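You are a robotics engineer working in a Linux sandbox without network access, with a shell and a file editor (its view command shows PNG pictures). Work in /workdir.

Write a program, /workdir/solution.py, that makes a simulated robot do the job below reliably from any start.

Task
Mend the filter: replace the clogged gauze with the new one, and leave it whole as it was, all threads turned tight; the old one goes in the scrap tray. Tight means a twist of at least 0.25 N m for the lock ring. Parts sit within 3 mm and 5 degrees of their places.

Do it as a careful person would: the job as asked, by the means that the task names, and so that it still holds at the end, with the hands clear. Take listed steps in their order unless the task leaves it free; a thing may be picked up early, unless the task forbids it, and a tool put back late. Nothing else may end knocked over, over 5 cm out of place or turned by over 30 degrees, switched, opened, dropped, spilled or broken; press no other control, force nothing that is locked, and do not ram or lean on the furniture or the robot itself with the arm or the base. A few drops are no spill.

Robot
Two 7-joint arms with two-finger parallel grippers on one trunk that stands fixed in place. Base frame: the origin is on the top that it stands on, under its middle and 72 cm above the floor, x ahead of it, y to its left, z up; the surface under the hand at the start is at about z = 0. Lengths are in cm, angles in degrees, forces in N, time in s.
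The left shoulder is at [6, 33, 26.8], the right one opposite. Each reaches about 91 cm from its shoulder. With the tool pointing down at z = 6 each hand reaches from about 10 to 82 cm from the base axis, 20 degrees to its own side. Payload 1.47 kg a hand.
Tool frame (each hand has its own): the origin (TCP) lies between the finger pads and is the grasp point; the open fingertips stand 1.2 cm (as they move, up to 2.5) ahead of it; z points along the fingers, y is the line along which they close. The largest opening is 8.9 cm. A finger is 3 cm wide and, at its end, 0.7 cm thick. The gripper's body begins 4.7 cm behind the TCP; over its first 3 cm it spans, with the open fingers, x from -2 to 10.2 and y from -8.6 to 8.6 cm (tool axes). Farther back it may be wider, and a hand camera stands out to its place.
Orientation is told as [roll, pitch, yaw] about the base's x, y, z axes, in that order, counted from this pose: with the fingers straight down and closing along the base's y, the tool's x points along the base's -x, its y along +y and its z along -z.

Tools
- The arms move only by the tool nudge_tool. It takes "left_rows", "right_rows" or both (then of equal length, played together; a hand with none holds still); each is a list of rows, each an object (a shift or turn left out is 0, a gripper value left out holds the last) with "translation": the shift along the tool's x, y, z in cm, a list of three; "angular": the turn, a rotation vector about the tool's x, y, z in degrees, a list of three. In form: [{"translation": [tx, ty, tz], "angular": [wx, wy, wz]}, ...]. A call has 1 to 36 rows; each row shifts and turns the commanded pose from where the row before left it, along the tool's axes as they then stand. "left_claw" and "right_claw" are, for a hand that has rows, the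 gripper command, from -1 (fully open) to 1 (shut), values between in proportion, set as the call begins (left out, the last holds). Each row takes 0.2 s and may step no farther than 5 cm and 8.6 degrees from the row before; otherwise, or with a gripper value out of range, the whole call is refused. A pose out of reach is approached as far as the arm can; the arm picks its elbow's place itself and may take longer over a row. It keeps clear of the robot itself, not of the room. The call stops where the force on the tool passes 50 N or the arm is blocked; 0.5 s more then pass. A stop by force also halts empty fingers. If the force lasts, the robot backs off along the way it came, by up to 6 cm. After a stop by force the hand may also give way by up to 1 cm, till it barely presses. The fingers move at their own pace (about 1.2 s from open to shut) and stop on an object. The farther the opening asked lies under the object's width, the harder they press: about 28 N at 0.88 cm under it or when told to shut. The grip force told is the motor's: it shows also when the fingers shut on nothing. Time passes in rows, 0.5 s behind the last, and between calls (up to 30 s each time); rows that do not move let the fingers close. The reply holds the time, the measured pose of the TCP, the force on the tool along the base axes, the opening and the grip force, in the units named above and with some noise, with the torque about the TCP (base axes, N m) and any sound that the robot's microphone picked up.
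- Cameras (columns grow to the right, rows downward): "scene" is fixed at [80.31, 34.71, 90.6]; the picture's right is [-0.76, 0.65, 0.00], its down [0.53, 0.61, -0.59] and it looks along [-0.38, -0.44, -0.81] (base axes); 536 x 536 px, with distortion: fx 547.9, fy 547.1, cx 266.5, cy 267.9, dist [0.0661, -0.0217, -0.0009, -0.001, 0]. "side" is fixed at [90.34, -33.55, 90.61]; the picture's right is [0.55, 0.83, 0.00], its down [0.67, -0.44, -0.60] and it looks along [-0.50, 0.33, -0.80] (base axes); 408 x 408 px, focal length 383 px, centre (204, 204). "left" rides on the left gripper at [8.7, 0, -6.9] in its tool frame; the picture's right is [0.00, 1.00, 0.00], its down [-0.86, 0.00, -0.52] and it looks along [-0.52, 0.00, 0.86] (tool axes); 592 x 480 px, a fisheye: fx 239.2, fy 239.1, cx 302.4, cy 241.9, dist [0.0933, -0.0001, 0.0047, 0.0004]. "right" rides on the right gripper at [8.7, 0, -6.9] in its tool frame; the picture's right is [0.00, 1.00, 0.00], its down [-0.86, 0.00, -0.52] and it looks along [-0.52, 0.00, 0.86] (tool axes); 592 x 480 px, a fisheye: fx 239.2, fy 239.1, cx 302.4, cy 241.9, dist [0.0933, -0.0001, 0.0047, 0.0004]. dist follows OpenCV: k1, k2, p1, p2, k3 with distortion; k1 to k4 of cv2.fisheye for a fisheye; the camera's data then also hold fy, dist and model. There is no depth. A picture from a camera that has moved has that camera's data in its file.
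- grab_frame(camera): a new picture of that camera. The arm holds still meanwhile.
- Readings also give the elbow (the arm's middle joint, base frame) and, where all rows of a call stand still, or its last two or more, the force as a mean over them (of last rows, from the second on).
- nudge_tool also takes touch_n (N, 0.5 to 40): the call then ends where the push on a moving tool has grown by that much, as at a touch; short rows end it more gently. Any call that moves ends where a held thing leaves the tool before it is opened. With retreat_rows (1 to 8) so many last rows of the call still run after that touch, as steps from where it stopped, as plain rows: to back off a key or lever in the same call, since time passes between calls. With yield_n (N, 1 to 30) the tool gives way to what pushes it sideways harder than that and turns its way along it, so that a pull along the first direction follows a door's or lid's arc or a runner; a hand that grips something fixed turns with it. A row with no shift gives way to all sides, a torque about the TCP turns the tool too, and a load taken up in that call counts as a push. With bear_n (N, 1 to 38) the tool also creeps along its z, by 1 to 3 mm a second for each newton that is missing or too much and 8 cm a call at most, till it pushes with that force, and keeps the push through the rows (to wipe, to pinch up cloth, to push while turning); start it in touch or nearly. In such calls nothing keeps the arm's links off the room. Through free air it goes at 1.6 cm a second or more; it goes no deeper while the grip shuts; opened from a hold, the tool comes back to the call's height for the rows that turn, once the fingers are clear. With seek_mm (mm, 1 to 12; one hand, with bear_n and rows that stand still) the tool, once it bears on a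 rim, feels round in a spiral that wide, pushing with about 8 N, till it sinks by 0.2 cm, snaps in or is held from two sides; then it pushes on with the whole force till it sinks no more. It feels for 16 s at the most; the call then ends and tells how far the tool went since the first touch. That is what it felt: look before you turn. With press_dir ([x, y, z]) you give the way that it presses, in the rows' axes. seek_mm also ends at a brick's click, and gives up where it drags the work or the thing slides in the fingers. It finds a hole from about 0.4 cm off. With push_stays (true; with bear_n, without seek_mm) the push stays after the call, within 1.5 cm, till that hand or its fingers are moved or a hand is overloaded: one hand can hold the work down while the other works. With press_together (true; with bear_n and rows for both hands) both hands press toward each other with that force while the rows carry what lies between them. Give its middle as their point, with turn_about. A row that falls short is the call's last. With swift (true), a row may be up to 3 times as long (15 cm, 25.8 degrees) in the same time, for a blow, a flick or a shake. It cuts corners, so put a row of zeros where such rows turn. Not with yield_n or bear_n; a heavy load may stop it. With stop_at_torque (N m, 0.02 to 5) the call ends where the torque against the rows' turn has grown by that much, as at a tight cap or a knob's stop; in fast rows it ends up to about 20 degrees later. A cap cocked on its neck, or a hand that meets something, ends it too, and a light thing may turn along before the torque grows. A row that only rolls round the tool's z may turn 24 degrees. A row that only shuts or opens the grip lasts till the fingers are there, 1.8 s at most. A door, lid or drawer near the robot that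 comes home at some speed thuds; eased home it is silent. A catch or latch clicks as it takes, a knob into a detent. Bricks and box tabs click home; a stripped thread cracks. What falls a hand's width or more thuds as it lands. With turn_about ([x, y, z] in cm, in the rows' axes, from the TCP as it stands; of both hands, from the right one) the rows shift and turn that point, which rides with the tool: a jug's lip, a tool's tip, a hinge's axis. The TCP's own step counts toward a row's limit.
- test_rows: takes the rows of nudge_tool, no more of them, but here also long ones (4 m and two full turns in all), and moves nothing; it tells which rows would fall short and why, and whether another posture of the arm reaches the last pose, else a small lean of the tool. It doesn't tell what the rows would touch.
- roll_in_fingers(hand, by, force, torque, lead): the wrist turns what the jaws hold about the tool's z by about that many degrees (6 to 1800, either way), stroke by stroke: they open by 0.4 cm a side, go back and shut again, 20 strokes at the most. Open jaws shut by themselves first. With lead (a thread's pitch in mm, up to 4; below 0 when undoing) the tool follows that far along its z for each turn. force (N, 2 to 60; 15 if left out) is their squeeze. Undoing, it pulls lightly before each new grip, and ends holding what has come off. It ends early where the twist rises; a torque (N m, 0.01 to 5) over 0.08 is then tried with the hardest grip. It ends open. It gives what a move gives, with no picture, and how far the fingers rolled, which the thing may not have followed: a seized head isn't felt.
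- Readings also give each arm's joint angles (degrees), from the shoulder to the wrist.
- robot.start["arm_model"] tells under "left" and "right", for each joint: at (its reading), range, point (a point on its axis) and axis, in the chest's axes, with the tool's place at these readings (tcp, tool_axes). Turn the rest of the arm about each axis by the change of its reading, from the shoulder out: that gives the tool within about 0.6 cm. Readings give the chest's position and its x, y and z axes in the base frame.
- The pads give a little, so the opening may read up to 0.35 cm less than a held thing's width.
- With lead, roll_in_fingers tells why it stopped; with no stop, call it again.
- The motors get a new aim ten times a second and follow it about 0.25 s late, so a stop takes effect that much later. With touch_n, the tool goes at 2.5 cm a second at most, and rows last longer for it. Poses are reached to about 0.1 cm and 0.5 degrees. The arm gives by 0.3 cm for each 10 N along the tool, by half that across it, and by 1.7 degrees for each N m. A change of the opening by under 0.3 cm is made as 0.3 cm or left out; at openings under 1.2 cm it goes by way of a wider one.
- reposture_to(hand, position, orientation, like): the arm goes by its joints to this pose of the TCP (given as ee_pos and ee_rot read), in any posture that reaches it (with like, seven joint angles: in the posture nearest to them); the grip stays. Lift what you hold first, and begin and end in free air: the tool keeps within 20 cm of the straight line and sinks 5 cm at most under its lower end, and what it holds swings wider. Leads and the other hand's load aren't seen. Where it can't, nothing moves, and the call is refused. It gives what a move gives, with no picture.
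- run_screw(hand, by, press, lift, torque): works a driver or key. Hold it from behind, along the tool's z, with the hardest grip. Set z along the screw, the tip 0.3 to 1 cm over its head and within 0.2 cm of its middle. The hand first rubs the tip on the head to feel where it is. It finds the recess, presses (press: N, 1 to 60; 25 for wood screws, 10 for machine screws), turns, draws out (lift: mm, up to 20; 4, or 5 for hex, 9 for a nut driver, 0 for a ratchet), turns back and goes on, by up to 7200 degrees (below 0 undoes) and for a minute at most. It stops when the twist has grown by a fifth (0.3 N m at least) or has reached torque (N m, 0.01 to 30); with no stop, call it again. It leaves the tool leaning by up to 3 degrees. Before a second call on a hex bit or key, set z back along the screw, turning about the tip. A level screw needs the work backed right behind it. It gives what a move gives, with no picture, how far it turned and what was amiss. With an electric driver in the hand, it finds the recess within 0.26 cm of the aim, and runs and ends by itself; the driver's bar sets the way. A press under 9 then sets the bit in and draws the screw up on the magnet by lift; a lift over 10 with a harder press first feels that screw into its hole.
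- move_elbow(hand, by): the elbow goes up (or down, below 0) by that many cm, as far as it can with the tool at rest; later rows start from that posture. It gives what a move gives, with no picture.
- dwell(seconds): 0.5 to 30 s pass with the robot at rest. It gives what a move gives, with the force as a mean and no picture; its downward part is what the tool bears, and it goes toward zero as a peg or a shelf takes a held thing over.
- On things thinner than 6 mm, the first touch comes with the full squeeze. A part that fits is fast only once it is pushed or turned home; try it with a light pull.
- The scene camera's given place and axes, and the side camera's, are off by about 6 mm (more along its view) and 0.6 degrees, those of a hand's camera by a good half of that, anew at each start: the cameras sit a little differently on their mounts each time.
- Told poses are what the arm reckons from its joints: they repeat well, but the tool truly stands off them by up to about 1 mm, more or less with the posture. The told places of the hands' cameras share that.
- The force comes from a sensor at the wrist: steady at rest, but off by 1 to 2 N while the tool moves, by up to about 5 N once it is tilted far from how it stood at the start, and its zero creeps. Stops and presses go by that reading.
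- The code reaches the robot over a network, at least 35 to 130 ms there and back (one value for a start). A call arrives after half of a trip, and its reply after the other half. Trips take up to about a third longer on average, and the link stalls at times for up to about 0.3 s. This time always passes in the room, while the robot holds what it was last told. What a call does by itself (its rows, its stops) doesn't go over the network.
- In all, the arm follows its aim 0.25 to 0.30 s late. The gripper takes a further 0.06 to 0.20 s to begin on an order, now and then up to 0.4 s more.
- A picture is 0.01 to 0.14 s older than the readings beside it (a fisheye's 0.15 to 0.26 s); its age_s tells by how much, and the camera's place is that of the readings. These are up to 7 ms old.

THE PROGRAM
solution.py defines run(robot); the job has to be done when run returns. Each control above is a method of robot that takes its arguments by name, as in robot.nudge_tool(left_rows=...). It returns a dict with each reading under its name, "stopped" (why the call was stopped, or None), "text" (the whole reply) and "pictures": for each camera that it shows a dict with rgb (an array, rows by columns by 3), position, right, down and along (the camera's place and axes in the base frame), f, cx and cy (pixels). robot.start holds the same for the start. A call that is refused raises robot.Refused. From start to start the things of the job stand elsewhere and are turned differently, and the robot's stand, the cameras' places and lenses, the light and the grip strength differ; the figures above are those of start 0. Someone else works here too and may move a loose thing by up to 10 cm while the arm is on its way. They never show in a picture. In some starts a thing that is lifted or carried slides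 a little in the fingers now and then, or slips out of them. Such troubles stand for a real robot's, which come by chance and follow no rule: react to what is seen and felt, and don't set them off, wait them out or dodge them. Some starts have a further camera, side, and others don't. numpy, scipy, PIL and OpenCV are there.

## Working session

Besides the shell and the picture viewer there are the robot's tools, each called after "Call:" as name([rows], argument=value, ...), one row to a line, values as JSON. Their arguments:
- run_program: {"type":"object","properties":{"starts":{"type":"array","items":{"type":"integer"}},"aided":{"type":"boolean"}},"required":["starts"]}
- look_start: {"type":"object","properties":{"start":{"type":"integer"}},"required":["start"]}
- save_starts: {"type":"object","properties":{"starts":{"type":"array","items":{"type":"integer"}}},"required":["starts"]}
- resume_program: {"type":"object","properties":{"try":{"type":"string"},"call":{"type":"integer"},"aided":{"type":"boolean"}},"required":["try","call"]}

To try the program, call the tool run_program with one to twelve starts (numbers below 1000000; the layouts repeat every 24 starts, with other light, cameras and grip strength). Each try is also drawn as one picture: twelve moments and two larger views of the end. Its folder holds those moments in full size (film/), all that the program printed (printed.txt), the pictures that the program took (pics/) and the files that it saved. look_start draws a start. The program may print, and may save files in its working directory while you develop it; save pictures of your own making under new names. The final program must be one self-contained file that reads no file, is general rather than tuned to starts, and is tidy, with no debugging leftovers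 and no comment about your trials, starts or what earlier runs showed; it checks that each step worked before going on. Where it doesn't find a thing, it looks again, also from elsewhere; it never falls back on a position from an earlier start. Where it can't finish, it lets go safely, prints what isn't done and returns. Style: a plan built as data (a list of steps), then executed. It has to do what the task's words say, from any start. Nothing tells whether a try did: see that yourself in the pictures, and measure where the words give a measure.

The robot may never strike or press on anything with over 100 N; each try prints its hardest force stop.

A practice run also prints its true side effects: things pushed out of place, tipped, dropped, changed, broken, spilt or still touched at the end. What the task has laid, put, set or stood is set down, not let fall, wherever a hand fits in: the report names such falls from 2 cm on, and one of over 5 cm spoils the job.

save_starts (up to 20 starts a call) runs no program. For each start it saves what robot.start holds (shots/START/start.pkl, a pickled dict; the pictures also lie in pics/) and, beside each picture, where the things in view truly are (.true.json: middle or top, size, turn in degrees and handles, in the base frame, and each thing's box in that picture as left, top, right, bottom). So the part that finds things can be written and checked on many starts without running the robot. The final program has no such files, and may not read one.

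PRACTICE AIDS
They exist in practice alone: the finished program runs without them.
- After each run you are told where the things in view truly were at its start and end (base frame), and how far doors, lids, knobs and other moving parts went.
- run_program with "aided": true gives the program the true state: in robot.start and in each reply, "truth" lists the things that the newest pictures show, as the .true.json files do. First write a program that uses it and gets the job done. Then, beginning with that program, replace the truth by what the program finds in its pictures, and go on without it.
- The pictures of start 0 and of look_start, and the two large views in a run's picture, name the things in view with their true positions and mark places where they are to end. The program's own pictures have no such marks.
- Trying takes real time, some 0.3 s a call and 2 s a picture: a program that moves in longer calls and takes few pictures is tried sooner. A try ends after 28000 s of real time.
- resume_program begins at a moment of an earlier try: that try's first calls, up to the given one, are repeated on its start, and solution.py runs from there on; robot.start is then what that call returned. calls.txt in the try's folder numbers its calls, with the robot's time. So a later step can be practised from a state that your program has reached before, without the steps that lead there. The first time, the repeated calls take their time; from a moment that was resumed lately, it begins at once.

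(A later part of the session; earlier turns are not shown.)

```bash
cd /workdir; cat src/3_sight.py src/4_drive.py
```

```text
# ---------------------------------------------------------------- seeing

# Colours as tests on log(green / red), log(green / blue) and log(green), all less the table's.
COLOURS = {
    "table": lambda a, b, v: (a + b > -0.1) & between(a, -0.08, 0.2) & between(b, -0.12, 0.3) & (v > -1.2),
    "other": lambda a, b, v: ~COLOURS["table"](a, b, v),
    "red": lambda a, b, v: (a < -0.85) & (b < 0.45) & (v > -2.2),
    "blue": lambda a, b, v: (a > 0.25) & (b < -0.45) & (v > -1.6),
    "wood": lambda a, b, v: between(a, -0.5, -0.22) & (b > 0.1) & (v > -1.5),
    "white": lambda a, b, v: between(a, -0.2, -0.03) & between(b, -0.3, -0.08) & (v > -0.1),
    "steel": lambda a, b, v: (between(a, -0.18, 0.03) & between(b, -0.35, -0.07) & (v < 0.15)
                              | (v < -1.1) & (np.abs(a) < 0.3) & between(b, -0.4, 0.2)),
}

# How things look from afar: the score that a match needs, and their slices (see match).
LOOKS = {
    "filter": (0.15, [("red", 16.5, 0, 1.1), ("blue", 8.0, 0, 3.0)]),
    "stand": (0.33, [("wood", 2.8, 0, 2.2), ("wood", 0.6, 0, 2.2)]),
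    "tray": (0.4, [("white", 1.5, TRAY_HALF - 0.3, 0)]),
    "new gauze": (0.3, [("steel", z, 0, 1.3) for z in (0.8, 3.0, 5.3)]),
    "clogged gauze": (0.4, [("other", z, 0, 1.3) for z in (0.8, 3.0, 5.3)]),
    "canister": (0.3, [("blue", 1.2, 0, 3.0), ("steel", 7.6, 0, 2.0)]),
    "flow baffle": (0.3, [("white", 1.5, 0, 1.5)]),
}


def mounted(told, mount):
    """A camera's told place and axes, corrected by a shift and a turn in its own frame."""
    eye, axes = told
    return eye + axes @ mount[:3], axes @ Rotation.from_rotvec(mount[3:], degrees=True).as_matrix()


class View:
    """A picture with its camera; balls are those of the robot, which may hide things."""

    def __init__(self, picture, balls, mount):
        axes = np.column_stack([picture[k] for k in ("right", "down", "along")])
        self.told = np.array(picture["position"], float), Rotation.from_matrix(axes).as_matrix()
        self.eye, self.axes = mounted(self.told, mount)
        self.focal = np.array([picture["f"], picture.get("fy", picture["f"])], float)
        self.centre = np.array([picture["cx"], picture["cy"]], float)
        self.fisheye = picture.get("model") == "fisheye"
        self.dist = np.r_[picture.get("dist", []), np.zeros(5)]
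        self.rgb = np.asarray(picture["rgb"], np.float32)
        self.widest = 1.6 if self.fisheye else np.arctan(0.6 * np.hypot(*self.rgb.shape[:2]) / self.focal[0])
        log = np.log(cv2.GaussianBlur(self.rgb, (0, 0), 0.8) + 6)
        tone = np.dstack([log[..., 1] - log[..., 0], log[..., 1] - log[..., 2], log[..., 1]])
        green = (tone.min(2) > 0) & between(tone[..., 0] + tone[..., 1], 0.2, 0.5) & (tone[..., 2] > 4.2)
        self.tone = tone - (np.median(tone[green], axis=0) if green.sum() > 500 else np.float32((0.11, 0.19, 5.1)))
        self.depth = self.depth_of(balls)
        self.shades = np.log(self.rgb + 25)

    def bent(self, angle):
        """Distance from the picture's centre, in focal lengths, of a ray at an angle to the axis."""
        k = self.dist
        if self.fisheye:
            return angle * np.polyval([k[3], k[2], k[1], k[0], 1], angle ** 2)
        slope = np.tan(np.minimum(angle, self.widest))
        return slope * np.polyval([k[4], k[1], k[0], 1], slope ** 2)

    def pixels(self, points):
        p = (points - self.eye) @ self.axes
        off = np.hypot(p[..., 0], p[..., 1]) + 1e-9
        scale = self.bent(np.arctan2(off, p[..., 2])) / off
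        return (p[..., :2] * scale[..., None] * self.focal + self.centre).astype(np.float32)

    def depth_of(self, balls):
        """How far each fourth pixel sees before it meets the robot; 0 outside a fisheye's circle."""
        rows, columns = np.mgrid[1.5:self.rgb.shape[0]:4, 1.5:self.rgb.shape[1]:4]
        flat = (np.dstack([columns, rows]) - self.centre) / self.focal
        off = np.linalg.norm(flat, axis=2) + 1e-9
        angles = np.linspace(0, self.widest, 200)
        angle = np.interp(off, self.bent(angles), angles)
        rays = np.dstack([flat * (np.sin(angle) / off)[..., None], np.cos(angle)]) @ self.axes.T
        centres = balls[:, :3] - self.eye
        range2 = (centres ** 2).sum(1)
        apart = range2 > (balls[:, 3] + 1.5) ** 2
        along = rays @ centres[apart].T
        met = (along > 0) & (range2[apart] - along ** 2 < (balls[apart, 3] + 0.4) ** 2)
        depth = np.where(met, along - balls[apart, 3], 1e3).min(2, initial=1e3)
        return np.where(self.fisheye & (off > 1.15), 0, depth).astype(np.float32)

    def sees(self, points):
        """Which points of a grid are in the picture and not behind the robot."""
        depth = cv2.remap(self.depth, (self.pixels(points) - 1.5) / 4, None, cv2.INTER_NEAREST)
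        return depth > np.linalg.norm(points - self.eye, axis=-1)

    def shows(self, colour, points):
        """How far the picture has a colour where it shows the points of a grid."""
        mask = COLOURS[colour](*np.moveaxis(self.tone, 2, 0)).astype(np.float32)
        return cv2.remap(mask, self.pixels(points), None, cv2.INTER_LINEAR)

    def edge_strength(self, points, tangents, blur):
        """How clearly the picture has an edge along the tangent at each point of a grid, up to 1."""
        at = self.pixels(points)
        along = self.pixels(points + 0.05 * tangents) - at
        along *= blur / (np.linalg.norm(along, axis=-1, keepdims=True) + 1e-9)
        shades = cv2.GaussianBlur(self.shades, (0, 0), 0.8 * blur)
        strengths = []
        for way in (along[..., ::-1] * np.float32((1, -1)), along):
            before, after = [cv2.remap(shades, at + side * way, None, cv2.INTER_CUBIC) for side in (-1, 1)]
            change = np.linalg.norm(after - before, axis=-1)
            strengths.append(change / (change + 0.2))
        return strengths[0] - strengths[1]


def grid(low, high, step, z=0.0):
    x, y = np.meshgrid(np.arange(low[0], high[0], step), np.arange(low[1], high[1], step), indexing="ij")
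    return np.dstack([x, y, np.full_like(x, z)])


def find_table(views):
    """The least and greatest x and y of the green top that the robot stands on."""
    points = grid((-80.0, -120.0), (110.0, 120.0), 1.0)
    votes = [(v.shows("table", points) > 0.5, v.sees(points) & (np.linalg.norm(points - v.eye, axis=2) < 2 * v.eye[2]))
             for v in views]
    green = sum(g & s for g, s in votes) > 0.3 * sum(s for _, s in votes)
    labels, _ = ndimage.label(ndimage.binary_opening(green, np.ones((3, 3))))
    sizes = np.bincount(labels[np.linalg.norm(points, axis=2) < 45], minlength=labels.max() + 1)
    sizes[0] = 0
    top = points[sizes[labels] > 0.1 * sizes.max()][:, :2]
    return np.percentile(top, (0.3, 99.7), axis=0)


def find_leaflet(views, table):
    """The leaflet's place (x, y, turn) whose outline best covers what hides the table, or None."""
    points = grid(table[0], table[1], 1.0)
    green = [v.shows("table", points) * v.sees(points) for v in views]
    evidence = [(v.sees(points) - 2.5 * g).astype(np.float32) for v, g in zip(views, green)]
    corners = np.array([(x, *yz) for x in (-LEAFLET_HALF, LEAFLET_HALF) for yz in LEAFLET_SECTION])

    def fit(place):
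        solid, total = corners @ turn(UP, place[2]).T + (place[0], place[1], 0), 0.0
        for view, weights in zip(views, evidence):
            stretch = view.eye[2] / np.maximum(view.eye[2] - solid[:, 2:], 2)
            cast = (view.eye + (solid - view.eye) * stretch)[:, :2] - table[0]
            outline = cv2.convexHull(np.round(cast[:, ::-1] * 16).astype(np.int32))
            total += weights[cv2.fillConvexPoly(np.zeros(weights.shape, np.uint8), outline, 1, shift=4) > 0].sum()
        return total

    bare, tries = np.max(green, axis=0), []
    for angle in np.arange(0.0, 180.0, 12.0):
        foot = block_distance(grid((-24.0, -24.0), (25.0, 25.0), 1.0), (0, 0, angle), (LEAFLET_HALF, 9.0), 1) == 0
        share = cv2.filter2D(np.pad(bare, 24, constant_values=1), -1, foot / foot.sum())[24:-24, 24:-24]
        tries += [(x, y, angle + flip) for x, y, _ in points[::3, ::3][share[::3, ::3] < 0.2] for flip in (0, 180)]
    if not tries:
        return None
    fits = []
    for place in sorted(tries, key=fit)[-6:]:
        simplex = np.vstack([place, place + np.diag([2.0, 2.0, 6.0])])
        fits.append(optimize.minimize(lambda p: -fit(p), place, method="Nelder-Mead",
                                      options={"initial_simplex": simplex, "xatol": 0.1, "fatol": 2}))
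    best = min(fits, key=lambda f: f.fun)
    return best.x if -best.fun > 700 else None


def match(views, room, points, step, slices, angle=0.0):
    """For each grid point, how well the views show a thing there, up to 1.

    A slice is (colour, height, half sizes, rounding): a level outline that has the colour inside
    and lacks it in a band around."""
    offsets = grid((-12.0, -12.0), (12.01, 12.01), step)
    total, weight = 0.0, 0.0
    for view in views:
        score, known = 0.0, 1.0
        for colour, z, half, rounding in slices:
            apart = block_distance(offsets, (0, 0, angle), half, 1, rounding)
            inner, band = [k / k.sum() for k in (apart == 0, between(apart, 0.6, 2.0))]
            level = points + z * UP
            seen = (view.sees(level) & ~room.hides(view.eye, level)).astype(np.float32)
            shown = view.shows(colour, level) * seen
            share = cv2.filter2D(seen, -1, inner)
            score += (cv2.filter2D(shown, -1, inner) / np.maximum(share, 0.3) - cv2.filter2D(shown, -1, band))
            known *= share
        trust = known * np.minimum(1, view.focal[0] / np.linalg.norm(points - view.eye, axis=2) / 6)
        total, weight = total + trust * score / len(slices), weight + trust
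    return total / (weight + 0.3)


def find_thing(views, room, name, low, high, doubted=()):
    """The best match (x, y, turn) in an area where nothing else is known to stand, or None.

    A match at a doubted spot gives way to others."""
    needed, slices = LOOKS[name]
    size = max(np.min(half) + rounding for _, _, half, rounding in slices)
    step, angles = (0.5, [0.0]) if size < 4 else (1.0, np.arange(0.0, 180.0, 10.0))
    points = grid(np.maximum(low, room.table[0] + 3), np.minimum(high, room.table[1] - 3), step)
    vacant = ((room.things_distance(points, (name,)) > 0.5) & (room.walls_distance(points) > 1)
              & (room.feet_distance(points) > size))
    scores = np.array([match(views, room, points, step, slices, angle) for angle in angles])
    good = vacant & (scores > needed)
    if not good.any():
        return None
    scores -= sum(0.15 * (np.linalg.norm(points[..., :2] - xy, axis=2) < 3) for xy in doubted)
    angle, *cell = np.argwhere(good)[scores[good].argmax()]
    return np.r_[points[tuple(cell)][:2], angles[angle]]


def find_board_turn(views, room, xy):
    """How the board under the filter at a spot is turned."""
    points, slices = grid(xy - 13, xy + 13.5, 1.0), [("other", 1.2, BOARD_HALF - 0.3, 0)]
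    return max(np.arange(0.0, 180.0, 5.0), key=lambda angle: match(views, room, points, 1.0, slices, angle)[13, 13])


def fit_mount(sightings):
    """The camera mount under which (view, point) pairs of one spot agree best, and the spots that they give."""
    def spots(mount):
        found = []
        for view, point in sightings:
            eye, axes = mounted(view.told, mount)
            ray = axes @ view.axes.T @ (point - view.eye)
            found.append((eye + ray * (point[2] - eye[2]) / ray[2])[:2])
        return np.array(found)

    def misfit(mount):
        found = spots(mount)
        return np.r_[(found - found.mean(0)).ravel() / 0.04, mount / (0.25, 0.25, 0.45, 0.35, 0.35, 0.35)]

    mount = optimize.least_squares(misfit, np.zeros(6)).x
    return mount, spots(mount)


# Round things as cylinders (radius, top, bottom), from the middle of their top; a hole's rim has no length.
SHAPES = {
    "knob": [(1.06, 0, -1.75)],
    "canister": [(0.56, 0, 0), (2.13, -0.1, -6.6)],
    "baffle": [(1.02, 0, 0), (1.51, 0, -1.05)],
    "gauze": [(1.17, 0, 0), (1.42, 0, -5.6)],
    "stand": [(0.6, 0, 0), (2.4, 0, -3.0)],
}


def outline(shape, eye):
    """Points and tangents of the edges of a shape that an eye sees, all in the shape's frame."""
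    facing, distance = np.degrees(np.arctan2(eye[1], eye[0])), np.hypot(eye[0], eye[1])
    edges = []
    for radius, top, bottom in shape:
        half = np.degrees(np.arccos(min(radius / distance, 1)))
        edges += [(angle, radius, top, 1) for angle in np.arange(0, 360, 6)]
        if bottom < top and half > 0:
            edges += [(facing + angle, radius, bottom, 1) for angle in np.arange(-half, half, 9)]
            edges += [(facing + side * half, radius, z, 0) for side in (-1, 1) for z in np.arange(bottom, top, 0.3)]
    angle, radius, z, rim = np.array(edges, float).T
    points = np.c_[radius[:, None] * heading(angle), z]
    tangents = np.c_[rim[:, None] * heading(angle + 90), 1 - rim]
    rays = points + np.linspace(0.01, 0.6, 60)[:, None, None] * (eye - points)
    hidden = sum(between(rays[..., 2], bottom, top) & (np.hypot(rays[..., 0], rays[..., 1]) < radius - 0.02)
                 for radius, top, bottom in shape).any(0)
    return points[~hidden], tangents[~hidden]


def fit_outline(view, shape, top, reach, ways=LEVEL):
    """Shift an upright shape along some ways till it fits a view; returns the middle of its top and the fit, up to 1."""
    for span, step, blur in ((reach, 0.12, 1.6), (min(reach, 0.36), 0.06, 1.0), (0.1, 0.02, 0.8)):
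        tops = top + np.array(list(product(np.arange(-span, span + 1e-6, step), repeat=len(ways)))) @ ways
        points, tangents = outline(SHAPES[shape], view.eye - top)
        scores = view.edge_strength(tops[:, None] + points, tangents, blur).mean(1)
        top = tops[scores.argmax()]
    return top, scores.max()


def find_round(view, shape, xy, z, reach):
    """Where the top of an upright round thing is, at a height and near a spot, or None."""
    top, score = fit_outline(view, shape, at_height(xy, z), reach)
    return top[:2] if score > 0.3 else None

# ---------------------------------------------------------------- moving

# script gives, for an array of options, the tool's poses from the work backward to where it begins;
# shape is the hand's meanwhile, near names what it is meant to come near, liking favours options.
Work = namedtuple("Work", "hand script options shape near liking", defaults=((), 0.0))
Stance = namedtuple("Stance", "score slack option posture")
YAWS = np.arange(-180.0, 180.0, 15.0)


def other_hand(hand):
    return HANDS[1 - HANDS.index(hand)]


class Driver:
    """The robot, with its last readings, its commanded poses and what it knows of the room."""

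    def __init__(self, robot):
        self.robot, self.reply, self.rng = robot, robot.start, np.random.default_rng(0)
        self.arms = {hand: Arm(robot.start, hand) for hand in HANDS}
        self.room = Room([(0.0, 0.0)] + [arm.points[0, :2] for arm in self.arms.values()])
        self.aim = {hand: self.pose(hand) for hand in HANDS}
        self.load = {hand: [] for hand in HANDS}  # capsules of what each hand holds
        self.eyes, self.mounts = {}, {}  # each hand camera's told place in the tool frame, and how it is off
        self.homes, self.parked = {}, set()
        self.varied = False  # after a trouble, chance has a say among stances that are nearly as good

    def read(self, hand, name):
        return np.array(self.reply[f"{hand}_{name}"], float)

    def posture(self, hand):
        return self.read(hand, "joint angles")

    def pose(self, hand):
        rotation = Rotation.from_euler("xyz", self.read(hand, "ee_rot"), degrees=True)
        return self.read(hand, "ee_pos"), rotation.as_matrix() @ TOOL_DOWN

    def hand_balls(self, hand):
        return balls_of(hand_shape(self.read(hand, "width")) + self.load[hand])

    def balls(self, hand, posture=None):
        centres, radii, _ = self.arms[hand].balls(self.posture(hand) if posture is None else posture,
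                                                  self.hand_balls(hand))
        return np.c_[centres[0], radii]

    def look(self, camera):
        self.rest()
        return self.view(camera, self.robot.grab_frame(camera=camera)["pictures"][camera])

    def view(self, camera, picture):
        if camera in HANDS:
            place, axes = self.pose(camera)
            eye = self.eyes.setdefault(camera, (picture["position"] - place) @ axes)
            picture = {**picture, "position": place + axes @ eye}
        balls = np.vstack([Space.MAST] + [self.balls(hand) for hand in HANDS])
        return View(picture, balls, self.mounts.get(camera, np.zeros(6)))

    def hear(self, reply):
        """Take the readings of a reply; returns why the call was stopped, if it was."""
        self.reply = reply
        for hand in HANDS:
            if self.load[hand] and self.read(hand, "finger_force") < 4:
                self.load[hand], self.aim[hand] = [], self.pose(hand)
                raise Slip(f"the part has slipped from the {hand} hand")
        return reply["stopped"]

    def rest(self):
        self.hear(self.robot.dwell(seconds=0.5))

    def nudge(self, hand, rows, **options):
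        return self.hear(self.robot.nudge_tool(**{f"{hand}_rows": rows}, **options))

    def grip(self, hand, width):
        """Drive the fingers to an opening; returns the opening that they reach."""
        self.nudge(hand, [{}, {}], **{f"{hand}_claw": float(np.clip(1 - width / 4.45, -1, 1))})
        return self.read(hand, "width")

    def release(self, hand, width):
        self.load[hand] = []
        self.grip(hand, width)

    def glide(self, hand, poses, **options):
        """Go through poses, one in each row; returns why it stopped short."""
        rows = [{"translation": ((b - a) @ axes).tolist(),
                 "angular": Rotation.from_matrix(axes.T @ then).as_rotvec(degrees=True).tolist()}
                for (a, axes), (b, then) in zip([self.aim[hand]] + poses, poses)]
        self.aim[hand] = poses[-1]
        for first in range(0, len(rows), 36):
            stopped = self.nudge(hand, rows[first:first + 36], **options)
            if stopped:
                self.aim[hand] = self.pose(hand)
                return stopped
        return None

    def move(self, hand, place, axes, step=3.0, turn_step=8.0, **options):
        """Go straight to a pose, in rows of at most step and turn_step; returns why it stopped short."""
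        start, now = self.aim[hand]
        twist = Rotation.from_matrix(now.T @ axes).as_rotvec(degrees=True)
        count = int(max(np.linalg.norm(place - start) / step, np.linalg.norm(twist) / turn_step)) + 1
        poses = [(start + share * (place - start), now @ Rotation.from_rotvec(share * twist, degrees=True).as_matrix())
                 for share in np.linspace(0, 1, count + 1)[1:]]
        return self.glide(hand, poses, **options)

    def settle(self, hand, place, axes, within=0.05):
        """Go to a pose in free air and take out what is left of the error."""
        for _ in range(5):
            stopped = self.move(hand, place, axes)
            self.rest()
            self.aim[hand] = at, now = self.pose(hand)
            if stopped or np.abs(at - place).max() < within and np.abs(now - axes).max() < 0.012:
                break
        if np.linalg.norm(at - place) > 0.5:
            raise Trouble(f"the {hand} hand does not get to {place.round(1)}")

    def roll(self, hand, yaw, **options):
        """Turn a tool that points down by an angle about the upright; returns why it stopped short."""
        count = int(abs(yaw) / 12) + 1
        stopped = self.nudge(hand, [{"angular": [0, 0, -yaw / count]}] * count, **options)
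        self.aim[hand] = self.pose(hand)
        return stopped

    def fence_in(self):
        """Find how far each shoulder can turn before it meets the leaflet."""
        for hand, arm in self.arms.items():
            now, swings = self.posture(hand)[0], np.arange(-180.0, 181.0, 2.0)
            centres, radii, links = arm.balls(np.outer(swings, np.eye(7)[0]), self.hand_balls(hand))
            clearance = (self.room.walls_distance(centres) - radii)[:, links == 1].min(1)
            blocked = swings[clearance < min(1.0, np.interp(now, swings, clearance) - 0.3)]
            arm.fence = blocked[blocked < now].max(initial=-180), blocked[blocked > now].min(initial=180)

    def choose_homes(self, xy):
        """Choose the postures to rest in: the hands high up, turned outward and away from the work at a spot."""
        q = np.array([(first, 15, third, 100, 0, 65, 0)
                      for first in range(-160, 110, 10) for third in range(-135, 91, 15)], float)
        for hand, arm in self.arms.items():
            shape = balls_of(hand_shape(8.9))
            centres, radii, _ = arm.balls(q, shape)
            away = (np.linalg.norm(centres[..., :2] - xy, axis=2) - radii).min(1)
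            slack = Space(arm, self.room, Space.MAST, shape).slack(q)
            awkward = np.abs(q[:, 0] + q[:, 2] + 80) / 30 + np.abs(q[:, 2]) / 100
            self.homes[hand] = q[np.argmax(np.minimum(slack, 4) + np.minimum(away, 11) - awkward)]

    def park(self, hand):
        if hand not in self.parked:
            if not self.travel(hand, self.homes[hand]):
                raise Trouble(f"the {hand} arm finds no way aside")
            self.parked.add(hand)

    def space(self, work):
        idle = other_hand(work.hand)
        return Space(self.arms[work.hand], self.room, self.balls(idle, self.homes[idle]), balls_of(work.shape), work.near)

    def stance(self, work, seed=0):
        """The option and the posture to begin in that give most room for a work with least strain."""
        arm, space, repeats = self.arms[work.hand], self.space(work), 300 // len(work.options) + 4
        options = np.concatenate([work.options] * repeats)
        liking = np.tile(work.liking + self.varied * self.rng.random(len(work.options)), repeats)
        poses = [(np.broadcast_to(place, (len(options), 3)), axes) for place, axes in work.script(options)]
        first, reached = arm.solve(arm.seeds(np.random.default_rng(seed), *poses[0]), *poses[0])
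        slack = np.where(reached, space.slack(first), -9)
        kept = np.argsort(-slack)[:max(np.sum(slack > -1), 1)]
        least, q = space.follow(first[kept], [(place[kept], axes[kept]) for place, axes in poses[1:]])
        least = np.minimum(least, slack[kept])
        effort = np.abs(q - self.posture(work.hand)) @ (1, 1, 1, 1, 1, 1, 0.4)
        score = (np.minimum(least, 2.5) + 2 * np.minimum(least - 0.5, 0) + liking[kept]
                 - 0.001 * effort - 0.005 * arm.strain(q))
        best = score.argmax()
        return Stance(score[best], least[best], options[kept[best]], q[best])

    def slack_ahead(self, work, option):
        """The least room for a work from the posture that the arm is in."""
        poses = work.script(np.array([option]))[::-1]
        return self.space(work).follow(self.posture(work.hand)[None], poses)[0][0]

    def take(self, work):
        """Bring a hand to where a work begins, with the other one parked; returns the option chosen, or None."""
        self.park(other_hand(work.hand))
        for _ in range(2):
            for seed in (0, *self.rng.integers(1, 10 ** 6, 2)):
                stance = self.stance(work, seed)
                if (stance.slack > -0.7 and self.travel(work.hand, stance.posture)
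                        and self.slack_ahead(work, stance.option) > min(stance.slack, 0.5) - 0.6):
                    return stance.option
        return None

    def travel(self, hand, goal):
        """Go through free air to the tool pose of a posture; tells whether the arm got there."""
        arm = self.arms[hand]
        self.parked.discard(hand)
        for spare in (1.5, 1.5, 0.8, 0.3):
            space = Space(arm, self.room, self.balls(other_hand(hand)), self.hand_balls(hand))
            way = space.route(self.posture(hand), goal, self.rng, 40 if self.load[hand] else 60, spare)
            if way is not None:
                all(self.swing(hand, posture) for posture in way)
            place, axes = arm.pose(goal)
            if np.abs(self.pose(hand)[0] - place).max() < 1 and np.abs(self.pose(hand)[1] - axes).max() < 0.05:
                return True
        return False

    def swing(self, hand, goal):
        """Go straight by the joints, in short swings; tells whether the arm kept to that way."""
        arm, start = self.arms[hand], self.posture(hand)
        for q in np.linspace(start, goal, int(np.abs(goal - start)[:6].max() / 45) + 2)[1:]:
            place, axes = arm.pose(q)
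            angles = Rotation.from_matrix(axes[0] @ TOOL_DOWN).as_euler("xyz", degrees=True)
            try:
                stopped = self.hear(self.robot.reposture_to(hand=hand, position=place[0].tolist(),
                                                            orientation=angles.tolist(), like=q.tolist()))
            except self.robot.Refused:
                return False
            self.aim[hand] = self.pose(hand)
            if stopped or np.abs(self.balls(hand) - self.balls(hand, q)).max() > 6:
                return False
        return True
```

```bash
cd /workdir; sed -n 1,420p src/5_job.py
```

```text
# ---------------------------------------------------------------- the job

# width: where it is gripped; bite: how far the fingertips reach below its top; radius and length: of its
# outline as it hangs in the hand; seat and height: its top in the filter and over what it is set down on;
# play: how far over its seat it may be felt to bear and yet be in.
Part = namedtuple("Part", "name shape width bite radius length seat height play")
ROD = Part("magnet rod", "knob", 2.4, 1.45, 1.2, 6.1, 16.9, 6.6, 1.3)
CANISTER = Part("canister", "canister", 4.35, 3.55, 3.0, 9.0, 15.2, 7.8, 1.9)
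BAFFLE = Part("flow baffle", "baffle", 3.15, 1.4, 1.6, 1.8, 13.9, 1.8, 0.35)
OLD_GAUZE = Part("clogged gauze", "gauze", 2.9, 2.75, 1.5, 5.8, 12.8, 5.8, 0.7)
NEW_GAUZE = OLD_GAUZE._replace(name="new gauze")

# The places that take parts: the shape and the height of their mouth, and the blocks that they fill.
MOUTHS = {"filter": (None, 8.2), "stand": ("stand", 3.0), "tray": (None, 0.4)}
FIXTURES = {"filter": [(0, 8.2, 2.8), (BOARD_HALF, 1.5), ((8.0, 0.0), 6.0, 1.8)],
            "stand": [(0, 3.0, 2.4)], "tray": [(TRAY_HALF, 2.5)]}
RING_WIDTH, RING_SWING, RING_RUN, RING_TIGHT = 5.9, 20, 1250, 0.45
FINGERTIP, OPENING = 2.4, 2.2
LEANS = (0.0, 20.0, -25.0, 45.0, 55.0)
LOOSEN, TIGHTEN = 1, -1

# top: the middle of the upright part's top in the tool frame.
Hold = namedtuple("Hold", "hand part lean top")


def hold_on(hand, part, lean):
    """The hold that takes an upright part with the lowest corner of the pads."""
    slant = np.sin(np.radians(lean))
    depth = part.bite - 1.5 * abs(slant) * (1 - abs(slant))
    return Hold(hand, part, lean, depth * tool_axes(0.0, lean)[2] + (-1.5 * slant, 0, FINGERTIP))


def load_of(hold):
    """The held part as a capsule in the tool frame."""
    part, down = hold.part, -tool_axes(0.0, hold.lean)[2]
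    depths = min(part.radius, part.length / 2), max(part.length - 0.7 * part.radius, part.length / 2)
    return [(*(hold.top + down * depth for depth in depths), part.radius + 0.2)]


def top_at(part, place):
    return part.seat if place == "filter" else part.height + (place == "tray") * MOUTHS["tray"][1]


def rise(part):
    """How far a part is lifted straight up."""
    return 9.0 - FINGERTIP + part.bite


def held_pose(hold, xy, top, yaw):
    """The tool's pose that has the top of the held part at a spot."""
    axes = tool_axes(yaw, hold.lean)
    return at_height(xy, top) - axes @ hold.top, axes


def look_pose(xy, z, yaw, lean=0.0, aside=0.0):
    """The tool's pose at a height from which its camera looks at a spot."""
    aside = aside + np.maximum(10 * np.sin(np.radians(lean)), 0)
    return at_height(xy + aside[..., None] * heading(yaw), z), tool_axes(yaw, lean)


def ring_pose(xy, azimuth, back=0.0, lift=0.0):
    """The tool's pose that holds the lock ring from the side."""
    axes = tool_axes(azimuth, 45.0)
    return at_height(xy + back * heading(azimuth), 7.7 + lift) - 0.3 * axes[..., 0] - axes[..., 2], axes


def sweep(xy, yaw, turns):
    """The tool's poses as its fingertips on the lock ring go from each of some turns to the next."""
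    angles = [a for ends in zip(turns, turns[1:]) for a in np.linspace(*ends, int(np.ptp(ends) / 30), endpoint=False)]
    return [(at_height(xy, 10.8), tool_axes(yaw + angle)) for angle in angles + [turns[-1]]]


def part_poses(hold, xy, top, yaw):
    """The tool's pose for a held part as a function of its lift, offset and twist from a place."""
    return lambda lift, offset=0.0, twist=0.0: held_pose(hold, xy + offset, top + lift, yaw + twist)


def glance_pose(hold, xy, top, yaw):
    """The tool's pose from which its camera sees a place past the held part."""
    return look_pose(xy, top + 9, yaw, hold.lean, 1.5 * hold.part.radius)


def spiral():
    """Small offsets and twists in the order in which they are tried."""
    rings = [radius * heading(np.arange(count) * 360 / count)
             for radius, count in ((0.0, 1), (0.13, 6), (0.26, 10), (0.4, 14))]
    return zip(np.vstack(rings), cycle((0.0, 7.0, -7.0)))


class Job:
    def __init__(self, robot):
        self.drv = Driver(robot)
        self.room = self.drv.room
        self.views = [self.drv.view(camera, picture) for camera, picture in robot.start["pictures"].items()]
        self.cameras = list(robot.start["pictures"])
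        self.places = {}  # the filter, the stand, the tray and each part's spot on the table: x, y, turn
        self.axis = {}  # the filter's axis as each hand finds it
        self.doubted = {name: [] for name in LOOKS}  # spots where a thing was looked for in vain
        self.strays = []  # spots of the table where something unknown stands
        # The place of each part; None while it is held or lost.
        self.where = {**dict.fromkeys((OLD_GAUZE, BAFFLE, CANISTER, ROD), "filter"), NEW_GAUZE: NEW_GAUZE.name}
        self.hold = self.origin = self.last_hand = None  # the last hold, and where it took its part from

    # ------------------------------------------------------------ finding things

    def furnish(self):
        """Tell the room what stands where."""
        blocks = {name: [(place, *block) for block in FIXTURES[name]]
                  for name, place in self.places.items() if name in FIXTURES}
        blocks["strays"] = [(place, 0, 8.0, 3.0) for place in self.strays]
        for part, name in self.where.items():
            if name in self.places:
                blocks.setdefault(name, []).append((self.places[name], 0, top_at(part, name), part.radius))
        self.room.blocks = blocks

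    def set_place(self, name, xy, angle=None):
        self.places[name] = np.r_[xy[:2], self.places[name][2] if angle is None else angle]
        self.furnish()

    def set_part(self, part, place):
        self.where[part] = place
        self.furnish()

    def survey(self):
        """Look over the table from above and note what stands where."""
        for hand in HANDS * 2 + (None,):
            self.room.table = find_table(self.views)
            self.room.leaflet = find_leaflet(self.views, self.room.table)
            self.drv.fence_in()
            if hand:
                self.look_around(hand, self.views, *self.room.table)
        self.search("filter", self.views, *self.room.table)
        self.turn_board(self.views)
        self.drv.choose_homes(self.places["filter"][:2])
        for name in ("tray", "stand", NEW_GAUZE.name):
            self.search(name, self.views, *self.room.table)

    def turn_board(self, views):
        xy = self.places["filter"][:2]
        self.set_place("filter", xy, find_board_turn(views, self.room, xy))

    def look_around(self, hand, views, low, high):
        """Add a picture from high up of the part of an area that some views show least."""
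        drv, arm = self.drv, self.drv.arms[hand]
        points = grid(np.maximum(low, self.room.table[0]) + 2, np.minimum(high, self.room.table[1]), 4.0)
        known = sum((v.sees(points) & ~self.room.hides(v.eye, points)) * (np.linalg.norm(points - v.eye, axis=2) < 65)
                    for v in views).ravel()
        q = arm.random_postures(drv.rng, 3000)
        place, axes = arm.pose(q)
        slack = Space(arm, self.room, drv.balls(other_hand(hand)), drv.hand_balls(hand)).slack(q)
        good = (slack > 4) & between(place[:, 2], 32, 48) & (np.abs(q[:, [2, 4]]).max(1) < 50)
        if good.any():
            q, place, axes = q[good], place[good], axes[good]
            rays = points.reshape(-1, 3) - (place + axes @ (8.7, 0, -6.9))[:, None]
            ranges = np.linalg.norm(rays, axis=2)
            shown = (np.einsum("nij,nj->ni", rays, axes @ (-0.3, 0, 0.95)) > 0.72 * ranges) & (ranges < 65)
            effort = np.abs(q - drv.posture(hand))[:, :6].sum(1)
            drv.travel(hand, q[(shown @ 0.3 ** known / len(known) - effort / 5000).argmax()])
            views.append(drv.look(hand))

    def search(self, name, views, low, high):
        """Find a thing in an area, with more views if these do not show it."""
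        for hand in HANDS * 3:
            place = find_thing(views, self.room, name, low, high, self.doubted[name])
            if place is not None:
                return self.set_place(name, place, place[2])
            self.look_around(hand, views, low, high)
        raise Trouble(f"the {name} is not found")

    def find_again(self, name):
        """Find a thing that is not where it was thought to be, from new pictures alone."""
        views, xy = [self.drv.look(camera) for camera in self.cameras], self.places[name][:2]
        self.doubted[name].append(xy)
        try:
            self.search(name, views, xy - 16, xy + 16)
        except Trouble:
            self.search(name, views, *self.room.table)

    def calibrate(self):
        """Learn how each hand's camera sits on its mount, from views of the rod's knob from several sides."""
        drv, views = self.drv, []
        options = np.array([(yaw, lean) for yaw in YAWS[::2] for lean in (0.0, 25.0)])
        for hand in sorted(set(HANDS) - set(drv.mounts)):
            sightings, apart = [], np.full(len(options), 180.0)
            drv.grip(hand, 6.0)
            for height in (10, 6, 13, 7, 10, 8, 12):
                xy = self.places["filter"][:2]
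                work = Work(hand, lambda o: [look_pose(xy, ROD.seat + height, o[:, 0], o[:, 1])], options,
                            hand_shape(6.0), liking=apart / 50 - options[:, 1] / 20)
                option = drv.take(work) if len(sightings) < 5 else None
                if option is None:
                    continue
                apart = np.minimum(apart, np.abs(wrapped(options[:, 0] - option[0])))
                views.append(drv.look(hand))
                found = find_round(views[-1], ROD.shape, xy, ROD.seat, 3.0)
                if found is not None:
                    sightings.append((views[-1], at_height(found, ROD.seat)))
                    self.set_place("filter", found)
                elif not self.axis and not sightings:
                    self.search("filter", views, xy - 16, xy + 16)
            if len(sightings) >= 4:
                mount, spots = fit_mount(sightings)
                if np.ptp(spots, axis=0).max() > 0.25:
                    raise Trouble(f"the {hand} camera's views of the knob do not agree")
                drv.mounts[hand], self.axis[hand], self.last_hand = mount, spots.mean(0), hand
                self.set_place("filter", self.axis[hand])
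        if not drv.mounts:
            raise Trouble("no hand sees the knob")
        self.turn_board(self.views + views)

    def mouth(self, place):
        """The shape and the height of the topmost thing at a place."""
        tops = [(top_at(part, place), part.shape) for part, at in self.where.items() if at == place]
        return max(tops)[::-1] if tops else MOUTHS.get(place, (None, 0.0))

    def measure(self, hand, view, place):
        """Where a hand's close view shows the topmost thing at a place to be, or None."""
        xy, (shape, z) = self.places[place][:2], self.mouth(place)
        if place == "tray":
            found = find_thing([view], self.room, place, xy - 16, xy + 16)
            if found is None:
                return None
            xy = found[:2]
        if shape:
            return find_round(view, shape, xy, z, 0.72 if place == "filter" else 3.0)
        if place in FIXTURES:
            return self.axis[hand] if place == "filter" else xy
        points = grid(xy - 3, xy + 3, 0.5)
        return xy if (view.shows("other", points) * view.sees(points)).mean() < 0.2 else None

    def visit(self, place, work_at):
        """Bring a hand to where a work at a place begins; returns the option chosen and the measured spot."""
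        for _ in range(4):
            work, expected = work_at(self.places[place][:2]), self.places[place][:2]
            loose = place != "filter" and place in self.room.blocks
            option = self.drv.take(work)
            if option is None:
                if loose:
                    self.find_again(place)
                raise Trouble(f"the {work.hand} arm has no room at the {place}")
            found = self.measure(work.hand, self.drv.look(work.hand), place)
            if found is not None:
                if loose:
                    self.set_place(place, found)
                if np.linalg.norm(found - expected) < 1.5:
                    return option, found
            elif loose:
                self.find_again(place)
            elif place != "filter":
                self.strays.append(self.places[place])
                self.furnish()
                raise Trouble("the spot on the table is taken")
            self.drv.varied = True
        raise Trouble(f"the {place} is not seen as it should be")

    def find_lost(self, part, goal):
        """Find a part that has left the fingers: at its goal, where it came from, or standing on the table."""
        drv, hand = self.drv, self.hold.hand
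        place, axes = drv.pose(hand)
        drv.move(hand, place + np.clip(26 - place[2], 0, 9) * UP, axes, step=1.0)
        drv.grip(hand, part.width + OPENING)
        self.places.setdefault(part.name, place * (1, 1, 0))
        for name in dict.fromkeys((goal, self.origin, part.name)):
            self.set_part(part, name)
            with suppress(Trouble):
                if name in LOOKS:
                    return self.visit(name, lambda xy: self.part_work(self.hold, name, xy))
        self.set_part(part, None)
        raise Trouble(f"the {part.name} is not found")

    # ------------------------------------------------------------ moving parts

    def part_work(self, hold, place, xy, options=YAWS, liking=0.0):
        """The work of taking or leaving a part at a place; options are yaws, or spots with yaws."""
        part, top = hold.part, top_at(hold.part, place)

        def script(o):
            spot, yaw = (xy, o) if o.ndim == 1 else (o[:, :2], o[:, 2])
            return ([held_pose(hold, spot, top + share * rise(part), yaw) for share in (0, 0.5, 1)]
                    + [glance_pose(hold, spot, top, yaw)])

        return Work(hold.hand, script, options, hand_shape(part.width + OPENING) + load_of(hold), (place,), liking)

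    def choose_hold(self, part, places):
        """The hold that has most room at some places, and that room."""
        choices = []
        for lean in LEANS:
            for hand in self.drv.mounts:
                hold = hold_on(hand, part, lean)
                stances = [self.drv.stance(self.part_work(hold, p, self.places[p][:2])) for p in places]
                worth = min(s.score for s in stances) + 0.4 * (hand == self.last_hand) - abs(lean) / 70
                choices.append((worth, min(s.slack for s in stances), hold))
            _, slack, hold = max(choices, key=lambda choice: choice[0])
            if slack > 1.0:
                break
        return hold, slack

    def free_spot(self, hold):
        """A bare spot on the table for a part, near the filter and out of the way of the other work."""
        room, drv = self.room, self.drv
        points = grid(room.table[0] + 7, room.table[1] - 6, 3.0)
        bare = np.max([v.shows("table", points) * v.sees(points) for v in self.views], axis=0) > 0.5
        apart = np.min([room.things_distance(points), room.walls_distance(points), room.feet_distance(points)], axis=0)
        spots, apart = points[bare & (apart > 6)][:, :2], apart[bare & (apart > 6)]
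        if not len(spots):
            raise Trouble("the table has no bare spot")
        liking = (np.minimum(apart, 10) - 0.4 * np.linalg.norm(spots - self.places["filter"][:2], axis=1)) / 5
        best = np.argsort(-liking)[:24]
        options = np.array([(*spots[i], yaw) for i in best for yaw in YAWS[::4]])
        work = self.part_work(hold, hold.part.name, None, options, np.repeat(liking[best], len(YAWS[::4])))
        return drv.stance(work).option[:2]

    def holding(self):
        return any(self.drv.load.values())

    def carry(self, part, goal):
        """Take a part from where it is to the filter, the stand, the tray or the table."""
        goal, ends = (part.name, []) if goal == "table" else (goal, [goal])
        if not self.holding():
            if self.where[part] is None:
                self.find_lost(part, goal)
            if self.where[part] == goal:
                return
            hold, slack = self.choose_hold(part, [self.where[part]] + ends)
            if slack < 0 and ends and part != ROD:  # no one hold does for both places
                self.pick(self.choose_hold(part, [self.where[part]])[0])
                self.put(part.name)
                hold, _ = self.choose_hold(part, [part.name, goal])
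            self.pick(hold)
        try:
            self.put(goal)
        except Trouble:
            self.put_back()
            raise

    def put_back(self):
        """Set a part down that is still held, so that it can be taken anew."""
        if self.holding():
            self.put(self.origin if self.hold.part == ROD else self.hold.part.name)

    def pick(self, hold):
        """Take a part, and see that the one under it has stayed."""
        drv, hand, part, place = self.drv, hold.hand, hold.part, self.where[hold.part]
        self.hold, self.origin, self.last_hand = hold, place, hand
        drv.grip(hand, part.width + OPENING)
        yaw, xy = self.visit(place, lambda xy: self.part_work(hold, place, xy))
        pose = part_poses(hold, xy, top_at(part, place), yaw)
        self.grasp(place, pose)
        shape, z = self.mouth(place)
        if place == "filter" and part in (CANISTER, BAFFLE):
            drv.move(hand, *glance_pose(hold, xy, part.seat, yaw))
            fit = fit_outline(drv.look(hand), shape, at_height(self.axis[hand], z), 0.48)[1]
            self.log("beneath", shape, round(fit, 2))
            if fit < 0.24:
                self.set_down(place, pose)
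                raise Trouble(f"the {shape} does not stay when the {part.name} is lifted")

    def grasp(self, place, pose):
        """Go down on a part with open fingers, grip it and lift it."""
        drv, hand, part = self.drv, self.hold.hand, self.hold.part
        drv.move(hand, *pose(rise(part)))
        try:
            drv.settle(hand, *pose(part.bite + 0.8), within=0.15)
            if drv.move(hand, *pose(0), step=0.5, touch_n=3):
                raise Trouble(f"the fingers meet something at the {part.name}")
            drv.settle(hand, *pose(0))
            if abs(drv.grip(hand, part.width - 0.45) - part.width) > 0.25:
                raise Trouble(f"the {part.name} is not in the fingers")
            drv.load[hand] = load_of(self.hold)
            if part == BAFFLE and place == "filter":
                self.wiggle(pose)
            if (drv.move(hand, *pose(1.3), step=0.1, touch_n=5)
                    or drv.move(hand, *pose(rise(part)), step=0.5, touch_n=5)):
                drv.move(hand, *pose(0), step=0.15, touch_n=3)
                raise Trouble(f"the {part.name} does not come free")
        except Trouble as trouble:
            self.set_part(part, None if isinstance(trouble, Slip) else place)
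            drv.release(hand, part.width + OPENING)
            drv.move(hand, *pose(rise(part)), step=0.6)
            raise
        self.set_part(part, None)

    def wiggle(self, pose):
        """Ease the baffle off the gauze, which may cling to it, in small circles with a twist."""
        drv, hand, shares = self.drv, self.hold.hand, np.linspace(0, 1, 25)[1:]
        for lift, radius, twists in ((0.25, 0.3, (0, 14)), (0.95, 0.4, (14, 0))):
            drv.move(hand, *pose(lift, 0.0, twists[0]), step=0.1, touch_n=5)
            drv.glide(hand, [pose(lift, radius * min(8 * s, 1, 8 - 8 * s) * heading(720 * s), np.interp(s, (0, 1), twists))
                             for s in shares])

    def put(self, place):
        """Leave the held part at a place, and see that it stands there."""
        drv, hold = self.drv, self.hold
        hand, part, top = hold.hand, hold.part, top_at(hold.part, place)
        if place == part.name:
            self.set_place(place, self.free_spot(hold), 0.0)
        yaw, xy = self.visit(place, lambda xy: self.part_work(hold, place, xy))
        self.set_down(place, part_poses(hold, xy, top, yaw))
        drv.move(hand, *glance_pose(hold, xy, top, yaw))
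        if self.measure(hand, drv.look(hand), place) is None:
            self.set_part(part, None)
            self.find_lost(part, place)
            if self.where[part] != place:
                raise Trouble(f"the {part.name} is not where it was put")

    def set_down(self, place, pose):
        """Lower the held part to its seat, let go of it and lift the hand."""
        drv, hand, part = self.drv, self.hold.hand, self.hold.part
        drv.move(hand, *pose(rise(part)))
        drv.move(hand, *pose(self.mouth(place)[1] + part.length - top_at(part, place) + 0.9), step=0.5, touch_n=3)
        play = part.play if place in ("filter", "stand") else 1.9
        aside = self.feel_in(pose, play, self.lift_from(pose) + 0.35 * bool(drv.reply["stopped"]))
        if aside is None:
            drv.move(hand, *pose(rise(part)), step=0.3)
            raise Trouble(f"the {part.name} does not go in")
        drv.release(hand, part.width + OPENING)
        self.set_part(part, place)
        drv.move(hand, *pose(max(self.lift_from(pose), 0) + part.bite + 0.8, *aside), step=0.6)
```

```bash
cd /workdir; sed -n '421,$p' src/5_job.py
```

```text
        if place == "filter" and part in (BAFFLE, ROD):
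            high = self.press_home(pose)
            if high > 0.3:
                self.grasp(place, lambda lift, *aside: pose(lift + high, *aside))
                raise Trouble(f"the {part.name} does not sit on its seat")
        drv.move(hand, *pose(rise(part)))

    def lift_from(self, pose):
        return self.drv.pose(self.hold.hand)[0][2] - pose(0)[0][2]

    def feel_in(self, pose, play, lift, centre=0.0, size=1.0):
        """Lower the held part from a lift till it bears within its play; returns the offset and twist, or None.

        Where it bears higher, it is tried a little aside; once it is partly in, by less."""
        drv, hand = self.drv, self.hold.hand
        for offset, twist in spiral():
            aside = centre + size * offset, twist * (self.hold.lean == 0)
            drv.settle(hand, *pose(lift, *aside), within=0.05 if size == 1 else 0.3)
            if not any(drv.move(hand, *pose(low, *aside), step=step, touch_n=2)
                       for low, step in ((max(lift - 1.3, -0.7), 0.08), (-0.8, 0.15))):
                return None
            short = self.lift_from(pose)
            self.log("put", self.hold.part.name, aside[0].round(2), aside[1], "short", round(short, 2))
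            if short < play:
                return aside
            drv.move(hand, *pose(short + 0.35, *aside), step=0.1)
            if short < lift - 1.3:
                return self.feel_in(pose, play, short + 0.35, aside[0], 0.7 * size)
            lift = short + 0.35
        return None

    def press_home(self, pose):
        """Press lightly on the top of a part with the fingertips; returns how far it stands over its seat."""
        drv, hand, part = self.drv, self.hold.hand, self.hold.part
        drv.grip(hand, part.width - 1.6)
        drv.move(hand, *pose(part.bite - 0.6), step=0.1, touch_n=3)
        high = self.lift_from(pose) - part.bite
        self.log("press", part.name, round(high, 2), drv.read(hand, "contact_force"))
        drv.move(hand, *pose(part.bite + high + 1.0), step=0.5)
        drv.grip(hand, part.width + OPENING)
        return high

    # ------------------------------------------------------------ the lock ring

    def side_work(self, hand, xy, sense):
        """The work of turning the ring a little with a grip from the side; options are the wrist's azimuths."""
        way_out = ((0, 0), (3, 0), (3, 6), (3, 12))
        steps = [(sense * RING_SWING, *step) for step in way_out[::-1]] + [(0, *step) for step in way_out]
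        return Work(hand, lambda o: [ring_pose(xy, o + swing, back, lift) for swing, back, lift in steps],
                    YAWS, hand_shape(7.5), ("filter",))

    def spin_work(self, hand, xy, stroke):
        """The work of spinning the ring from above; options are the yaws in the middle of a stroke."""
        return Work(hand, lambda o: (sweep(xy, o, (stroke / 2, -stroke / 2, 0))
                                     + [look_pose(xy, CANISTER.seat + height, o) for height in (2, 9)]),
                    YAWS[::2], hand_shape(5.3), ("filter",))

    def best_stance(self, work_of):
        """The best stance of either hand for a work at the filter, and that hand."""
        stances = {hand: self.drv.stance(work_of(hand, self.places["filter"][:2])) for hand in self.drv.mounts}
        hand = max(stances, key=lambda hand: stances[hand].score + 0.3 * (hand == self.last_hand))
        return stances[hand], hand

    def twists(self, hand):
        """Some readings of the torque on a tool at rest about the filter's axis."""
        drv, readings = self.drv, []
        for _ in range(3):
            drv.rest()
            lever, force = (drv.pose(hand)[0][:2] - self.places["filter"][:2]) / 100, drv.read(hand, "contact_force")
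            readings.append(drv.read(hand, "torque")[2] + lever[0] * force[1] - lever[1] * force[0])
        self.log("twist", np.round(readings, 2))
        return np.array(readings)

    def wrench_ring(self, sense):
        """Grip the ring from the side and break it loose or turn it tight."""
        drv = self.drv
        self.last_hand = hand = self.best_stance(lambda hand, xy: self.side_work(hand, xy, sense))[1]
        drv.grip(hand, 7.5)
        azimuth, xy = self.visit("filter", lambda xy: self.side_work(hand, xy, sense))
        drv.settle(hand, *ring_pose(xy, azimuth, 3, 9), within=0.2)
        try:
            if any(drv.move(hand, *ring_pose(xy, azimuth, back), step=0.5, touch_n=4) for back in (3, 0)):
                raise Trouble("the fingers meet something at the lock ring")
            drv.settle(hand, *ring_pose(xy, azimuth))
            zero, firm = self.twists(hand).mean(), 0
            if abs(drv.grip(hand, RING_WIDTH - 1.0) - RING_WIDTH) > 0.25:
                raise Trouble("the lock ring is not in the fingers")
            if sense == LOOSEN:
                azimuth += RING_SWING
                if drv.move(hand, *ring_pose(xy, azimuth), turn_step=1.0):
                    raise Trouble("the lock ring does not come loose")
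                return
            for azimuth in azimuth - np.arange(1, RING_SWING + 1):
                drv.move(hand, *ring_pose(xy, azimuth))
                firm += np.sum(self.twists(hand) - zero > RING_TIGHT)
                if firm >= 3:
                    return
            raise Trouble("the lock ring does not get tight")
        finally:
            drv.grip(hand, 7.5)
            drv.move(hand, *ring_pose(xy, azimuth, 3, max(drv.pose(hand)[0][2] - ring_pose(xy, 0.0)[0][2], 0)), step=1.0)
            drv.move(hand, *ring_pose(xy, azimuth, 3, 12))

    def spin_ring(self, sense):
        """Run the loose ring off, or down to its seat, with the fingertips on its top."""
        if self.where[CANISTER] != "filter":
            return
        for stroke in (300, 240, 180, 120, 60):
            stance, hand = self.best_stance(lambda hand, xy: self.spin_work(hand, xy, stroke))
            if stance.slack > 1.0:
                break
        self.last_hand, turned = hand, 0
        while turned < (RING_RUN if sense == LOOSEN else 1.5 * RING_RUN):
            strokes, seated = self.stroke_ring(hand, sense, stroke, -(-RING_RUN // stroke) - turned // stroke)
            turned += strokes * stroke
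            if seated:
                return
        if sense == TIGHTEN:
            raise Trouble("the lock ring does not come to its seat")

    def stroke_ring(self, hand, sense, stroke, count):
        """Spin the ring while the arm has room, by up to count strokes; returns how many, and if it is seated."""
        drv = self.drv
        drv.grip(hand, 5.3)
        yaw, xy = self.visit("filter", lambda xy: self.spin_work(hand, xy, stroke))
        space, half, at = drv.space(self.spin_work(hand, xy, stroke)), sense * stroke / 2, 0.0
        drv.settle(hand, *look_pose(xy, 18.5, yaw), within=0.1)
        try:
            if drv.move(hand, *look_pose(xy, 12.2, yaw), step=0.5, touch_n=3):
                raise Trouble("the fingers meet the canister")
            drv.grip(hand, 4.95)
            for done in range(1, max(count, 1) + 1):
                drv.roll(hand, -half - at)
                at = -half
                drv.settle(hand, *look_pose(xy, 12.0, yaw + at), within=0.08)
                drv.move(hand, *look_pose(xy, 10.2, yaw + at), step=0.2, touch_n=3)
                stopped = drv.roll(hand, 2 * half, bear_n=6, **({"stop_at_torque": 0.12} if sense == TIGHTEN else {}))
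                place, axes = drv.pose(hand)
                at = wrapped(np.degrees(np.arctan2(-axes[0, 1], axes[1, 1])) - yaw)
                self.log("stroke", stroke, round(place[2], 2), stopped, drv.posture(hand).round())
                drv.move(hand, *look_pose(xy, 12.2, yaw + at), step=0.4)
                if sense == TIGHTEN and stopped and place[2] < 10.95:
                    return done, True
                if space.follow(drv.posture(hand), sweep(xy, yaw, (at, -half, half)))[0] < 0:
                    break
            return done, False
        finally:
            drv.grip(hand, 5.6)
            drv.move(hand, *look_pose(xy, CANISTER.seat + 9, yaw + at), step=1.5)

    def stand_clear(self):
        for hand in (self.last_hand, other_hand(self.last_hand)) if self.last_hand else ():
            self.drv.park(hand)

    def give_up(self):
        """Set down what is held, and take the hands away."""
        for action in (self.put_back, self.put_back, self.stand_clear):
            with suppress(Trouble):
                action()

    def log(self, *words):
        pass


# After a trouble a step is tried again, beginning so many steps back.
Step = namedtuple("Step", "title action arguments back", defaults=((), 0))
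PLAN = [
    Step("look over the table", Job.survey),
    Step("learn how the hand cameras sit", Job.calibrate),
    Step("put the magnet rod in its stand", Job.carry, (ROD, "stand")),
    Step("break the lock ring loose", Job.wrench_ring, (LOOSEN,)),
    Step("run the lock ring off", Job.spin_ring, (LOOSEN,)),
    Step("set the canister and ring aside", Job.carry, (CANISTER, "table"), back=1),
    Step("set the flow baffle aside", Job.carry, (BAFFLE, "table")),
    Step("put the clogged gauze in the scrap tray", Job.carry, (OLD_GAUZE, "tray")),
    Step("fit the new gauze", Job.carry, (NEW_GAUZE, "filter")),
    Step("fit the flow baffle", Job.carry, (BAFFLE, "filter")),
    Step("fit the canister and ring", Job.carry, (CANISTER, "filter")),
    Step("run the lock ring on", Job.spin_ring, (TIGHTEN,)),
    Step("tighten the lock ring", Job.wrench_ring, (TIGHTEN,), back=1),
    Step("fit the magnet rod", Job.carry, (ROD, "filter")),
    Step("take the hands away", Job.stand_clear),
]


def run(robot):
    job, troubles, number = Job(robot), [0] * len(PLAN), 0
    while number < len(PLAN):
        step = PLAN[number]
        try:
            job.log("STEP", step.title)
            job.drv.varied = troubles[number] > 0
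            step.action(job, *step.arguments)
            number += 1
        except Trouble as trouble:
            troubles[number] += 1
            print(f"Trouble with the step '{step.title}': {trouble}.")
            if troubles[number] > 4:
                job.give_up()
                print("Not done: " + "; ".join(step.title for step in PLAN[number:]) + ".")
                return
            number -= step.back
    print("The filter is mended.")
```

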